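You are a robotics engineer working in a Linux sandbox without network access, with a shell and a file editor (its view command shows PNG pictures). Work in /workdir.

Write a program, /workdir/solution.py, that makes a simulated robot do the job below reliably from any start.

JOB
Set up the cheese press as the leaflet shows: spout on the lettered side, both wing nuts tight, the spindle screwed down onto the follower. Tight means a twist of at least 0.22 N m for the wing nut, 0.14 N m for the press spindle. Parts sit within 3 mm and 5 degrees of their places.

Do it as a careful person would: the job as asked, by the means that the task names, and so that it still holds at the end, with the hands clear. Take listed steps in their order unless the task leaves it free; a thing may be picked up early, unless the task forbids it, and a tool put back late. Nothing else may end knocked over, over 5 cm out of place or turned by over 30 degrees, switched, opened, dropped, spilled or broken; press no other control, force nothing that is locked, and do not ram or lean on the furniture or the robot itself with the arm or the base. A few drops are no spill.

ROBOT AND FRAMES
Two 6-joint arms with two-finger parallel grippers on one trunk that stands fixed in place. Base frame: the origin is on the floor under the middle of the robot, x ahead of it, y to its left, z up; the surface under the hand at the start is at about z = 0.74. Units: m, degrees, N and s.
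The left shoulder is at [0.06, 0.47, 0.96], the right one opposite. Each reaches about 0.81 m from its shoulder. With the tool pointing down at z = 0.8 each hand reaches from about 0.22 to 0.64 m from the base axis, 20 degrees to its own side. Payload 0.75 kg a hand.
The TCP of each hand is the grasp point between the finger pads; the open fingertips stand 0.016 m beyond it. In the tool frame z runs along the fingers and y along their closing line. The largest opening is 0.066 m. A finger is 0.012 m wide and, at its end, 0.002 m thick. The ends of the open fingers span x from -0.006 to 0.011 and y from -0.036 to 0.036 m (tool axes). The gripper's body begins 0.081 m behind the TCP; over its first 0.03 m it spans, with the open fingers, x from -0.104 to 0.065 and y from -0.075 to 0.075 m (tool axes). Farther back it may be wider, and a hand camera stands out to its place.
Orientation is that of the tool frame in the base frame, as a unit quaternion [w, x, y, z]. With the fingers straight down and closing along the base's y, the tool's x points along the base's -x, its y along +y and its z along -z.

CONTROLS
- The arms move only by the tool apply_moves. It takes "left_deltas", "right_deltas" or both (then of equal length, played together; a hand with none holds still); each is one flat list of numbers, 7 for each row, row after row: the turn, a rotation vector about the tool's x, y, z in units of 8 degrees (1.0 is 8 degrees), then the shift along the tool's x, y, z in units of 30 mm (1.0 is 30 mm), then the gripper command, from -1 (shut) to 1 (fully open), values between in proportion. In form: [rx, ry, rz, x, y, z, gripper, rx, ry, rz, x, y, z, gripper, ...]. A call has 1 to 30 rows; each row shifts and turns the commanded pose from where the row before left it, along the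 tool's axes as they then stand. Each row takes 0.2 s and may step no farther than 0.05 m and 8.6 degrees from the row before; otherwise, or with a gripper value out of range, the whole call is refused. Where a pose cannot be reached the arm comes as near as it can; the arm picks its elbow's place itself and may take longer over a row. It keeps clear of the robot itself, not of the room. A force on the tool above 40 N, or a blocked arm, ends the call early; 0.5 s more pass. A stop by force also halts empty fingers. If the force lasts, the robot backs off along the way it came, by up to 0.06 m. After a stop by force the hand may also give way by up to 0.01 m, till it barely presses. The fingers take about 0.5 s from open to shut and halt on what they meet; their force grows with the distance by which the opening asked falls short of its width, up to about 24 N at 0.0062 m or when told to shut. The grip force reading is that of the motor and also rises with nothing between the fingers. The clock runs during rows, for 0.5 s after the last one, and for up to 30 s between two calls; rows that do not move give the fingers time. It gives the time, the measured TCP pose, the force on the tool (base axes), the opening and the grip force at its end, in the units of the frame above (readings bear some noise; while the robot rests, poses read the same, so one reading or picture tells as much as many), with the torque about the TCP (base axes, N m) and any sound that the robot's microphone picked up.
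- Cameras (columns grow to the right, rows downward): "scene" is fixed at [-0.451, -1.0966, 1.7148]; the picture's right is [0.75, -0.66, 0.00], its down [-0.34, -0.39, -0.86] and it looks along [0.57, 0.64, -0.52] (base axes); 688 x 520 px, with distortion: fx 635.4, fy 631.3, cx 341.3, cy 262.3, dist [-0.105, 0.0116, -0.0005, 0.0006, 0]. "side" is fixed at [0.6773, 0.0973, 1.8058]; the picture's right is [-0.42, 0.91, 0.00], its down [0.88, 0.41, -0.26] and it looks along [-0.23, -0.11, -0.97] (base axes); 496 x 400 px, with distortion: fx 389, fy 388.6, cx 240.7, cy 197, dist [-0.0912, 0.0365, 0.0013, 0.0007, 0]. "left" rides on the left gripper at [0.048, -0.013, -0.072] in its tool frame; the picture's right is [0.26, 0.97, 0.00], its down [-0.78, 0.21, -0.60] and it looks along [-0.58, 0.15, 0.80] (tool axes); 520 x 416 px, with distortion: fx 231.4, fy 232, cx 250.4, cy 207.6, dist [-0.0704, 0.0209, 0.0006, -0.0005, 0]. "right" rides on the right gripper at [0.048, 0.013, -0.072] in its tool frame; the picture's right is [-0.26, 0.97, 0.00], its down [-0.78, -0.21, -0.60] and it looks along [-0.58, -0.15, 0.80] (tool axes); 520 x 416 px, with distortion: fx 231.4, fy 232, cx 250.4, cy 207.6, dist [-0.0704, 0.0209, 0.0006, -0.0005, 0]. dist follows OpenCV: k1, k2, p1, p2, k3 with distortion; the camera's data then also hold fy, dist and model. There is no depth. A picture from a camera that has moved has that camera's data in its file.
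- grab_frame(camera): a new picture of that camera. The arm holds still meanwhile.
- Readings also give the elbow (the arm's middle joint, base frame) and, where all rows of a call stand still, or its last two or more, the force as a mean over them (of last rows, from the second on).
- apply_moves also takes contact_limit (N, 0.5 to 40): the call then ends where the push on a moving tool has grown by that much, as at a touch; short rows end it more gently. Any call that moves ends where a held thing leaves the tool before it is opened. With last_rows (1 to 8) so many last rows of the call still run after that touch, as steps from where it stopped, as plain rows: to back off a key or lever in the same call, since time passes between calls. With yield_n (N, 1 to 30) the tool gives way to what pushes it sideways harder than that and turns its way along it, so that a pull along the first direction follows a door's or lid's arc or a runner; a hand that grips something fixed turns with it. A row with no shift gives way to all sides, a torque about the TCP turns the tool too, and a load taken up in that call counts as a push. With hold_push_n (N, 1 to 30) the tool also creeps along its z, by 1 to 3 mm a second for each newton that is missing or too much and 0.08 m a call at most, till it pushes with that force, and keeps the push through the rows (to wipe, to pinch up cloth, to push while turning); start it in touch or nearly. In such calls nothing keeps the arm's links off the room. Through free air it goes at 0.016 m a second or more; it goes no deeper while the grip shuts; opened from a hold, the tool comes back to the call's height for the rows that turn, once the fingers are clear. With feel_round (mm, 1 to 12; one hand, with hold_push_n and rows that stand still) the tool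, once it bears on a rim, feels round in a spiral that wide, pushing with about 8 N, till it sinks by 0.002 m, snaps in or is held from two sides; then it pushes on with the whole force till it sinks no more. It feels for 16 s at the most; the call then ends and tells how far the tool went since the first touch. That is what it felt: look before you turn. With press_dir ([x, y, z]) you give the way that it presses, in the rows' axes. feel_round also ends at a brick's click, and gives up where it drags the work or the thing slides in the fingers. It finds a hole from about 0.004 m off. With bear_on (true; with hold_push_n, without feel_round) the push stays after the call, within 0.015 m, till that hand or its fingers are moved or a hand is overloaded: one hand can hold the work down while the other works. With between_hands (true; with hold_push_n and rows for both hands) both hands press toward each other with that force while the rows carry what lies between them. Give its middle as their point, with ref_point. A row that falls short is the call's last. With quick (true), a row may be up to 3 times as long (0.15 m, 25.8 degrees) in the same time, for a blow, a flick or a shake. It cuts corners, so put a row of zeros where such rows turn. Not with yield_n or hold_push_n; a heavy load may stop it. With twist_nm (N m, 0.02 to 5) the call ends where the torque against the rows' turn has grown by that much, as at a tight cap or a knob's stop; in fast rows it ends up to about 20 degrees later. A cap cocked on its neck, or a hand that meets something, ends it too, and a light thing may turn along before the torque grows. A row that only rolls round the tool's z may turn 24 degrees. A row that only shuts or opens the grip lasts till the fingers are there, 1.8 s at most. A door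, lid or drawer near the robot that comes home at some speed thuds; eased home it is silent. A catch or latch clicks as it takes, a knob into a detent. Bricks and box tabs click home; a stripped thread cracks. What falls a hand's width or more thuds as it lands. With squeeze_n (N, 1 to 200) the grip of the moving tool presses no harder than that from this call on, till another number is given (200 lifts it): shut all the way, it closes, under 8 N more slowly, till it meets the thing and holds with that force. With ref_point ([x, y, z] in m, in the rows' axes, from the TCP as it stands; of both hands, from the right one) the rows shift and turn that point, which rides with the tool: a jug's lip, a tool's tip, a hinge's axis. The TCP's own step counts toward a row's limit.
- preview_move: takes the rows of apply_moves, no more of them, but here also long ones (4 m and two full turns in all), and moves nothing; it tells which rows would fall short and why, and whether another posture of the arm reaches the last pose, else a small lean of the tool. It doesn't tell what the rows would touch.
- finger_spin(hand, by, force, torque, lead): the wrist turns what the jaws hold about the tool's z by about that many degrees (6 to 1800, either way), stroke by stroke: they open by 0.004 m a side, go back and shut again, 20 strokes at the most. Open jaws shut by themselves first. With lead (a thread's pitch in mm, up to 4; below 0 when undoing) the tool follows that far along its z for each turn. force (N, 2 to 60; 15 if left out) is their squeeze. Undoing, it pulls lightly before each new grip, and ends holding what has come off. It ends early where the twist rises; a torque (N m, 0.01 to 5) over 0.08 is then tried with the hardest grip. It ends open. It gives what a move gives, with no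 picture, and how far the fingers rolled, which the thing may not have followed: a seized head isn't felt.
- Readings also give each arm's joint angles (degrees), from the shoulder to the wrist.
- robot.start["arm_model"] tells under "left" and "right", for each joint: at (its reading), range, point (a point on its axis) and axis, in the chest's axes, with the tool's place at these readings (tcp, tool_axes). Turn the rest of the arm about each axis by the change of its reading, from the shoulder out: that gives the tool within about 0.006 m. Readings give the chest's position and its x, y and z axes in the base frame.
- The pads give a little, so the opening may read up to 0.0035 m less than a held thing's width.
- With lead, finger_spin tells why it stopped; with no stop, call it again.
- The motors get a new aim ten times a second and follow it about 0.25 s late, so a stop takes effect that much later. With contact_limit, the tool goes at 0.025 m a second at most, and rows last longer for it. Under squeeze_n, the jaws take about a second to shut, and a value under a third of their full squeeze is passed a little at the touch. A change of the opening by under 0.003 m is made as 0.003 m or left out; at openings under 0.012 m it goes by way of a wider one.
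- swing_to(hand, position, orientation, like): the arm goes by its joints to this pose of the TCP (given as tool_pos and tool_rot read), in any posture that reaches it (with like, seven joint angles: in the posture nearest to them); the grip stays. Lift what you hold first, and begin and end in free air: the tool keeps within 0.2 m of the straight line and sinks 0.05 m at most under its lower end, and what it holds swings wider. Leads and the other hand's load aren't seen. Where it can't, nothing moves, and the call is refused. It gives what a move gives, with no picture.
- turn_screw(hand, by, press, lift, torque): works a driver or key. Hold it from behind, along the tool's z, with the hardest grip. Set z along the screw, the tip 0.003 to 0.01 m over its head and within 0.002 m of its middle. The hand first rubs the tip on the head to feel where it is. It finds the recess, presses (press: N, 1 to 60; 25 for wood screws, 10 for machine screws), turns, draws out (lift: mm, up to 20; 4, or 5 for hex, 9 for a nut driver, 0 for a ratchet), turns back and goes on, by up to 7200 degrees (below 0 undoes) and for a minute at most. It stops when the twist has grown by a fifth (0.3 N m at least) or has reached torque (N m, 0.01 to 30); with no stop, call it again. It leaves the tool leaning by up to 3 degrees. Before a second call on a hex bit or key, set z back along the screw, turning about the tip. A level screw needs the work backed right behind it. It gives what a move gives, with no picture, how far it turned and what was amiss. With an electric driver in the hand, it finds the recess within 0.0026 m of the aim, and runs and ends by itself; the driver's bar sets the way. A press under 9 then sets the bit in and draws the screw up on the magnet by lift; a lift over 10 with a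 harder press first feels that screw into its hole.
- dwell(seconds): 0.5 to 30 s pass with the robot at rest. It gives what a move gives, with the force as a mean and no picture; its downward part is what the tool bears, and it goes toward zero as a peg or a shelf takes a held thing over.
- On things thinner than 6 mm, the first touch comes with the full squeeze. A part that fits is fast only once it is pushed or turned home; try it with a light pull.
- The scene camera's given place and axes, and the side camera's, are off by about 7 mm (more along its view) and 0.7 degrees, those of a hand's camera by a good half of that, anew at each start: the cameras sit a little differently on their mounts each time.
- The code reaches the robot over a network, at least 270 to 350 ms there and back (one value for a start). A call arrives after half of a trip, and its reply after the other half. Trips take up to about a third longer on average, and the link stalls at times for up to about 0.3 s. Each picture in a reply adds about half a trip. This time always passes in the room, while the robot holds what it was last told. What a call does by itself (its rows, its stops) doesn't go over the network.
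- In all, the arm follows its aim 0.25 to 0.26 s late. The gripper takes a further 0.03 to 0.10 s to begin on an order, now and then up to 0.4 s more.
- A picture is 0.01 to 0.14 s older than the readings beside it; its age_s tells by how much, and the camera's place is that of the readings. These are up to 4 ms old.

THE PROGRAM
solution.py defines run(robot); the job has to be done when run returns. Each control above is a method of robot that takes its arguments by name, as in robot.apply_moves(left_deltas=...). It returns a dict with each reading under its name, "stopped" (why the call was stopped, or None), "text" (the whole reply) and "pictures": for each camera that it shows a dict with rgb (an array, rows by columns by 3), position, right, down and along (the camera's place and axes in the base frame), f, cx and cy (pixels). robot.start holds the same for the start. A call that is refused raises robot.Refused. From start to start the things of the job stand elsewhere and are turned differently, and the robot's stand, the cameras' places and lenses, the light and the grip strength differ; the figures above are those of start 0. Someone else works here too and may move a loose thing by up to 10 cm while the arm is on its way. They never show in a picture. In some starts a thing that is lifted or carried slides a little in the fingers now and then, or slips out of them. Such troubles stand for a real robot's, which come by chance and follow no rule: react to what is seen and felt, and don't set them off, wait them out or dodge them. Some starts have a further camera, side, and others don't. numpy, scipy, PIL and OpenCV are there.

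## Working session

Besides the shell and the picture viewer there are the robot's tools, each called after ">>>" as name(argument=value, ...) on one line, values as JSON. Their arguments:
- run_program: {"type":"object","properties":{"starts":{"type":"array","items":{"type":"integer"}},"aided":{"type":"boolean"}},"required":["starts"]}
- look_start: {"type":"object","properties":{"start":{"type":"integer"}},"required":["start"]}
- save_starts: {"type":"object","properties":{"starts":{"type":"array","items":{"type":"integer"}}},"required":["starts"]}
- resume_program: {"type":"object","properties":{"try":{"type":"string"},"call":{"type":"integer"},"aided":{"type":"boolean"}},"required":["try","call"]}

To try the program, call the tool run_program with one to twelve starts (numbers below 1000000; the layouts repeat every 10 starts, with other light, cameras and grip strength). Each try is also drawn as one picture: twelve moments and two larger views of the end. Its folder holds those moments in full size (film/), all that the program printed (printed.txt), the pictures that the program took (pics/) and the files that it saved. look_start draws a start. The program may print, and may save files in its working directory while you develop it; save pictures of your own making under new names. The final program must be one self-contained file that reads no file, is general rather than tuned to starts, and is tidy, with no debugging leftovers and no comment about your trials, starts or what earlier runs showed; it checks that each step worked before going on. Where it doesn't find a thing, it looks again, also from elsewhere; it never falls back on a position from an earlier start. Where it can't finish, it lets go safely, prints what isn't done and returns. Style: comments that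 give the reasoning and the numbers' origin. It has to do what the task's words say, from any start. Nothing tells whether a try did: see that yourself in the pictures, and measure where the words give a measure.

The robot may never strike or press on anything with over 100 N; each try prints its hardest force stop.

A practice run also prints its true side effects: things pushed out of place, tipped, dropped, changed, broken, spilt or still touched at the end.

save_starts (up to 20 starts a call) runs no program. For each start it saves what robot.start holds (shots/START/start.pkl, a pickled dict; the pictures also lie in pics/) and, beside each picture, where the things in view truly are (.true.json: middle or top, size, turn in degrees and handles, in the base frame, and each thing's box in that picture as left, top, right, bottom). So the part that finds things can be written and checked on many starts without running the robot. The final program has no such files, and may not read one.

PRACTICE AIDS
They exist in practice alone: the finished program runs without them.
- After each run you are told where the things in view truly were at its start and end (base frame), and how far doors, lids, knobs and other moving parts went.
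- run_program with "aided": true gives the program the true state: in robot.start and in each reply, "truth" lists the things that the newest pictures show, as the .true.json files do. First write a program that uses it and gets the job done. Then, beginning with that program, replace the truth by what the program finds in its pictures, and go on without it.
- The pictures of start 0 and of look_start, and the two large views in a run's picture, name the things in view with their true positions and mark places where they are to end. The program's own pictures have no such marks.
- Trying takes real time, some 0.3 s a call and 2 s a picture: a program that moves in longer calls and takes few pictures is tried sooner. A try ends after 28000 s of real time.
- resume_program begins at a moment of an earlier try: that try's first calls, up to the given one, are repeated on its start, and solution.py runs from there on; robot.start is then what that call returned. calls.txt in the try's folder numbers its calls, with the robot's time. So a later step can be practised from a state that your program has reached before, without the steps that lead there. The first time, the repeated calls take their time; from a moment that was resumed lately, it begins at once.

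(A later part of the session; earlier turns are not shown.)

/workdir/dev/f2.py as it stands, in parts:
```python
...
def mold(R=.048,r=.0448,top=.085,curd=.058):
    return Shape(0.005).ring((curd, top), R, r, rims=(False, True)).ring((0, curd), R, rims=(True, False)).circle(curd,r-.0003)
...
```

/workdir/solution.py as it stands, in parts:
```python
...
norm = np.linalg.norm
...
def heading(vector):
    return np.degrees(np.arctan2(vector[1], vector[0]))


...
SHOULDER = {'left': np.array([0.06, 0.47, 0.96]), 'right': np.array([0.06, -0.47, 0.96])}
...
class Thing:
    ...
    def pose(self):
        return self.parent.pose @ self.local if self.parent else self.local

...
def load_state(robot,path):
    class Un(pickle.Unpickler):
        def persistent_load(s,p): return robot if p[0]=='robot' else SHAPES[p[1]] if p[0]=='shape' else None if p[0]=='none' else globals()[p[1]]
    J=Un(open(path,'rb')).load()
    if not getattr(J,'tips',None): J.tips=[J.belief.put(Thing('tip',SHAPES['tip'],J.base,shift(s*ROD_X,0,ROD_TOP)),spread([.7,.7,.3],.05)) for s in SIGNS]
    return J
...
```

```bash
cd /workdir; grep -h "TAKE\|seated\|TROUBLE\|plan" runs/013_start2[0-9]/dev.txt | cut -c1-150 | grep -v crossbar | head -90; cat > dev/s2.py <<'E'
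import sys,os,glob
os.makedirs('/tmp/off',exist_ok=True);os.chdir('/tmp/off')
exec(compile(open('/workdir/solution.py').read(),'solution.py','exec'))
J=load_state(None,f'/workdir/runs/013_start23/mold.state')
for t in J.things: print(t.name,t.pose[:3,3].round(3),round(heading(t.pose[:3,0])),norm(t.pose[:2,3]-SHOULDER['left'][:2]).round(2))
E
python3 dev/s2.py
```

```text
[33] plan [(0, array([ 0.388, -0.016])), (0, array([0.364, 0.012]))]
[53] TROUBLE the base is not where it was
[57] plan [(0, array([ 0.388, -0.016])), (0, array([0.364, 0.012]))]
[75] plan [(1, array([ 0.542, -0.03 ])), (0, array([0.367, 0.013]))]
[91] plan [(0, array([ 0.423, -0.013])), (0, array([0.363, 0.015]))]
[108] plan [(0, array([0.357, 0.001]))]
[122] plan [(1, array([ 0.549, -0.037])), (0, array([0.354, 0.012]))]
[137] plan [(0, array([0.347, 0.004]))]
[152] plan [(0, array([ 0.361, -0.04 ])), (0, array([0.35 , 0.003]))]
[166] plan [(0, array([0.376, 0.015]))]
[181] plan [(0, array([0.354, 0.024]))]
[195] plan [(0, array([0.372, 0.033]))]
[209] plan [(0, array([0.358, 0.039]))]
[223] plan [(0, array([0.358, 0.017]))]
[237] TAKE tray left lean 0 [-29.2697  38.8349  91.8968   0.4311  46.6453  89.1022]
[268] seated tray [ 0.9 -0.   0.3] [ 0.1  0.1 -0.9]
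[268] TAKE mold left lean 16 [ -4.7593  30.2909  95.3713 -18.9935  54.036  102.8045]
[319] seated mold [1.5 0.8 0.7] [0.1 0.1 0.3]
[319] TAKE follower left lean 8 [-10.3732  46.4754  73.0052   0.0056  49.6807   1.0786]
[321] TROUBLE the follower is not where it was
[323] TAKE follower left lean 32 [-14.3215  49.6946  72.7376  37.0346  37.0433 -71.0353]
[383] seated follower [2.  1.6 1.8] [-1.6 -0.6 -0.5]
[383] plan [(1, array([ 0.352, -0.029])), (1, array([ 0.323, -0.165]))]
[398] plan [(1, array([ 0.34 , -0.055])), (1, array([ 0.332, -0.153]))]
[412] plan [(1, array([ 0.353, -0.053])), (1, array([ 0.32 , -0.189]))]
[425] plan [(1, array([ 0.333, -0.038])), (1, array([ 0.319, -0.174]))]
[438] plan [(1, array([ 0.353, -0.062])), (1, array([ 0.33 , -0.159]))]
[452] plan [(0, array([0.341, 0.044])), (1, array([ 0.322, -0.136]))]
[469] plan [(1, array([ 0.34 , -0.043])), (1, array([ 0.32, -0.14]))]
[486] plan [(1, array([ 0.315, -0.147]))]
[500] plan [(1, array([ 0.327, -0.177]))]
[513] plan [(1, array([ 0.327, -0.156]))]
[526] plan [(1, array([ 0.325, -0.158]))]
[539] plan [(1, array([ 0.33 , -0.154]))]
[37] plan [(1, array([0.348, 0.   ]))]
[77] plan [(0, array([ 0.536, -0.052])), (1, array([0.356, 0.006]))]
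[91] plan [(1, array([ 0.335, -0.047])), (1, array([0.35 , 0.006]))]
[105] plan [(1, array([0.366, 0.02 ]))]
[118] plan [(1, array([0.361, 0.019]))]
[133] plan [(1, array([0.358, 0.019]))]
[146] plan [(1, array([0.354, 0.018]))]
[163] plan [(1, array([0.373, 0.017]))]
[179] plan [(1, array([ 0.344, -0.001]))]
[194] plan [(1, array([0.361, 0.012]))]
[210] plan [(1, array([0.363, 0.016]))]
[228] plan [(1, array([0.363, 0.016]))]
[245] TAKE tray left lean 0 [ -32.1657   58.0857   53.3183    0.8341   69.248  -153.4825]
[290] seated tray [-0.1  0.6  0.4] [0.2 0.1 2.7]
[290] TAKE mold left lean 16 [-36.9451  24.0423 107.2294 -20.1352  50.7732 103.6315]
[323] seated mold [ 0.2  0.2 -0.3] [-0.2  0.4 -0.3]
[323] TAKE follower left lean 24 [ -6.2281  47.3561  74.9172 -24.27    44.4229  63.6552]
[356] seated follower [ 0.2 -0.9  1.9] [ 1.5  0.3 -0.1]
[356] plan [(1, array([0.399, 0.01 ])), (0, array([ 0.306, -0.117]))]
[370] plan [(0, array([ 0.302, -0.119]))]
[384] plan [(1, array([0.348, 0.069])), (0, array([ 0.294, -0.122]))]
[400] plan [(0, array([0.386, 0.016])), (0, array([ 0.294, -0.116]))]
[416] plan [(1, array([0.349, 0.066])), (0, array([ 0.295, -0.125]))]
[435] plan [(0, array([ 0.317, -0.036])), (0, array([ 0.291, -0.121]))]
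[451] plan [(0, array([0.324, 0.002])), (0, array([ 0.291, -0.113]))]
[465] plan [(0, array([0.326, 0.003])), (0, array([ 0.293, -0.113]))]
[481] plan [(0, array([ 0.29 , -0.018])), (0, array([ 0.29 , -0.118]))]
[495] plan [(0, array([ 0.296, -0.083])), (0, array([ 0.296, -0.123]))]
[509] plan [(0, array([ 0.292, -0.126]))]
[522] plan [(0, array([ 0.296, -0.157]))]
[59] plan [(1, array([ 0.382, -0.018])), (0, array([ 0.396, -0.072])), (1, array([0.346, 0.012]))]
[92] plan [(0, array([0.6  , 0.068])), (1, array([ 0.401, -0.033])), (1, array([0.345, 0.   ]))]
[107] plan [(0, array([0.58 , 0.039])), (1, array([ 0.386, -0.062])), (1, array([0.332, 0.002]))]
[120] plan [(0, array([0.585, 0.042])), (1, array([ 0.389, -0.059])), (1, array([0.335, 0.005]))]
[133] plan [(1, array([0.444, 0.02 ])), (0, array([ 0.468, -0.012])), (1, array([0.334, 0.004]))]
[150] plan [(1, array([ 0.408, -0.027])), (1, array([0.349, 0.006]))]
[164] plan [(1, array([ 0.331, -0.035])), (1, array([0.334, 0.004]))]
[180] plan [(1, array([0.342, 0.009])), (0, array([ 0.342, -0.002]))]
[195] plan [(1, array([0.332, 0.007])), (0, array([ 0.341, -0.002]))]
[210] plan [(1, array([ 0.415, -0.087])), (1, array([0.345, 0.003]))]
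[225] plan [(1, array([ 0.444, -0.069])), (1, array([ 0.338, -0.003]))]
[238] plan [(1, array([0.321, 0.025])), (0, array([0.351, 0.006]))]
[254] TAKE tray left lean 40 [ -55.6044   29.5796  126.987    74.4112   39.6982 -142.2339]
[287] seated tray [-0.5  1.   0.6] [ 0.  -0.2  0.6]
[287] TAKE mold left lean 24 [ -23.8209   27.1751  103.2462   28.8086   51.7325 -104.6202]
[290] TROUBLE the mold is not where it was
[292] TAKE mold left lean 24 [ -10.4481   24.4854  108.0992   28.7806   51.4865 -109.8067]
[326] seated mold [ 1.2 -0.4  1.1] [-0.2  0.  -0.4]
[326] TAKE follower left lean 32 [ -8.8427  53.9271  63.783  -31.125   38.5076  55.2357]
[373] seated follower [0.6 1.5 1.2] [1.6 0.1 0.3]
[373] plan [(1, array([0.35 , 0.066])), (0, array([0.369, 0.001])), (0, array([ 0.357, -0.003])), (0, array([ 0.291, -0.11 ]))]
[388] plan [(1, array([0.351, 0.066])), (0, array([0.369, 0.   ])), (0, array([ 0.358, -0.003])), (0, array([ 0.291, -0.11 ]))]
[401] plan [(1, array([0.351, 0.066])), (0, array([0.369, 0.   ])), (0, array([ 0.358, -0.003])), (0, array([ 0.291, -0.11 ]))]
[415] plan [(1, array([0.351, 0.068])), (0, array([0.369, 0.002])), (0, array([ 0.358, -0.002])), (0, array([ 0.292, -0.108]))]
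[429] plan [(1, array([0.35 , 0.067])), (0, array([0.369, 0.001])), (0, array([ 0.357, -0.002])), (0, array([ 0.291, -0.109]))]
[443] plan [(1, array([0.351, 0.068])), (0, array([0.37 , 0.003])), (0, array([ 0.362, -0.005])), (0, array([ 0.295, -0.112]))]
base [ 0.481 -0.014  0.74 ] -44 0.64
board [ 0.53  -0.317  0.74 ] -89 0.92
leaflet [ 0.735 -0.087  0.74 ] -94 0.88
mold [ 0.483 -0.015  0.779] -44 0.64
tray [ 0.48  -0.014  0.775] -45 0.64
crossbar [ 0.501 -0.561  0.74 ] 0 1.12
follower [0.713 0.344 0.74 ] -91 0.67
tube [ 0.583 -0.235  0.75 ] 163 0.88
tube [ 0.585 -0.305  0.75 ] -147 0.94
washer [ 0.473 -0.307  0.76 ] 86 0.88
washer [ 0.471 -0.237  0.76 ] -107 0.82
nut [ 0.659 -0.238  0.748] 8 0.93
nut [ 0.458 -0.183  0.75 ] -19 0.76
spindle [ 0.571 -0.436  0.742] 99 1.04
```

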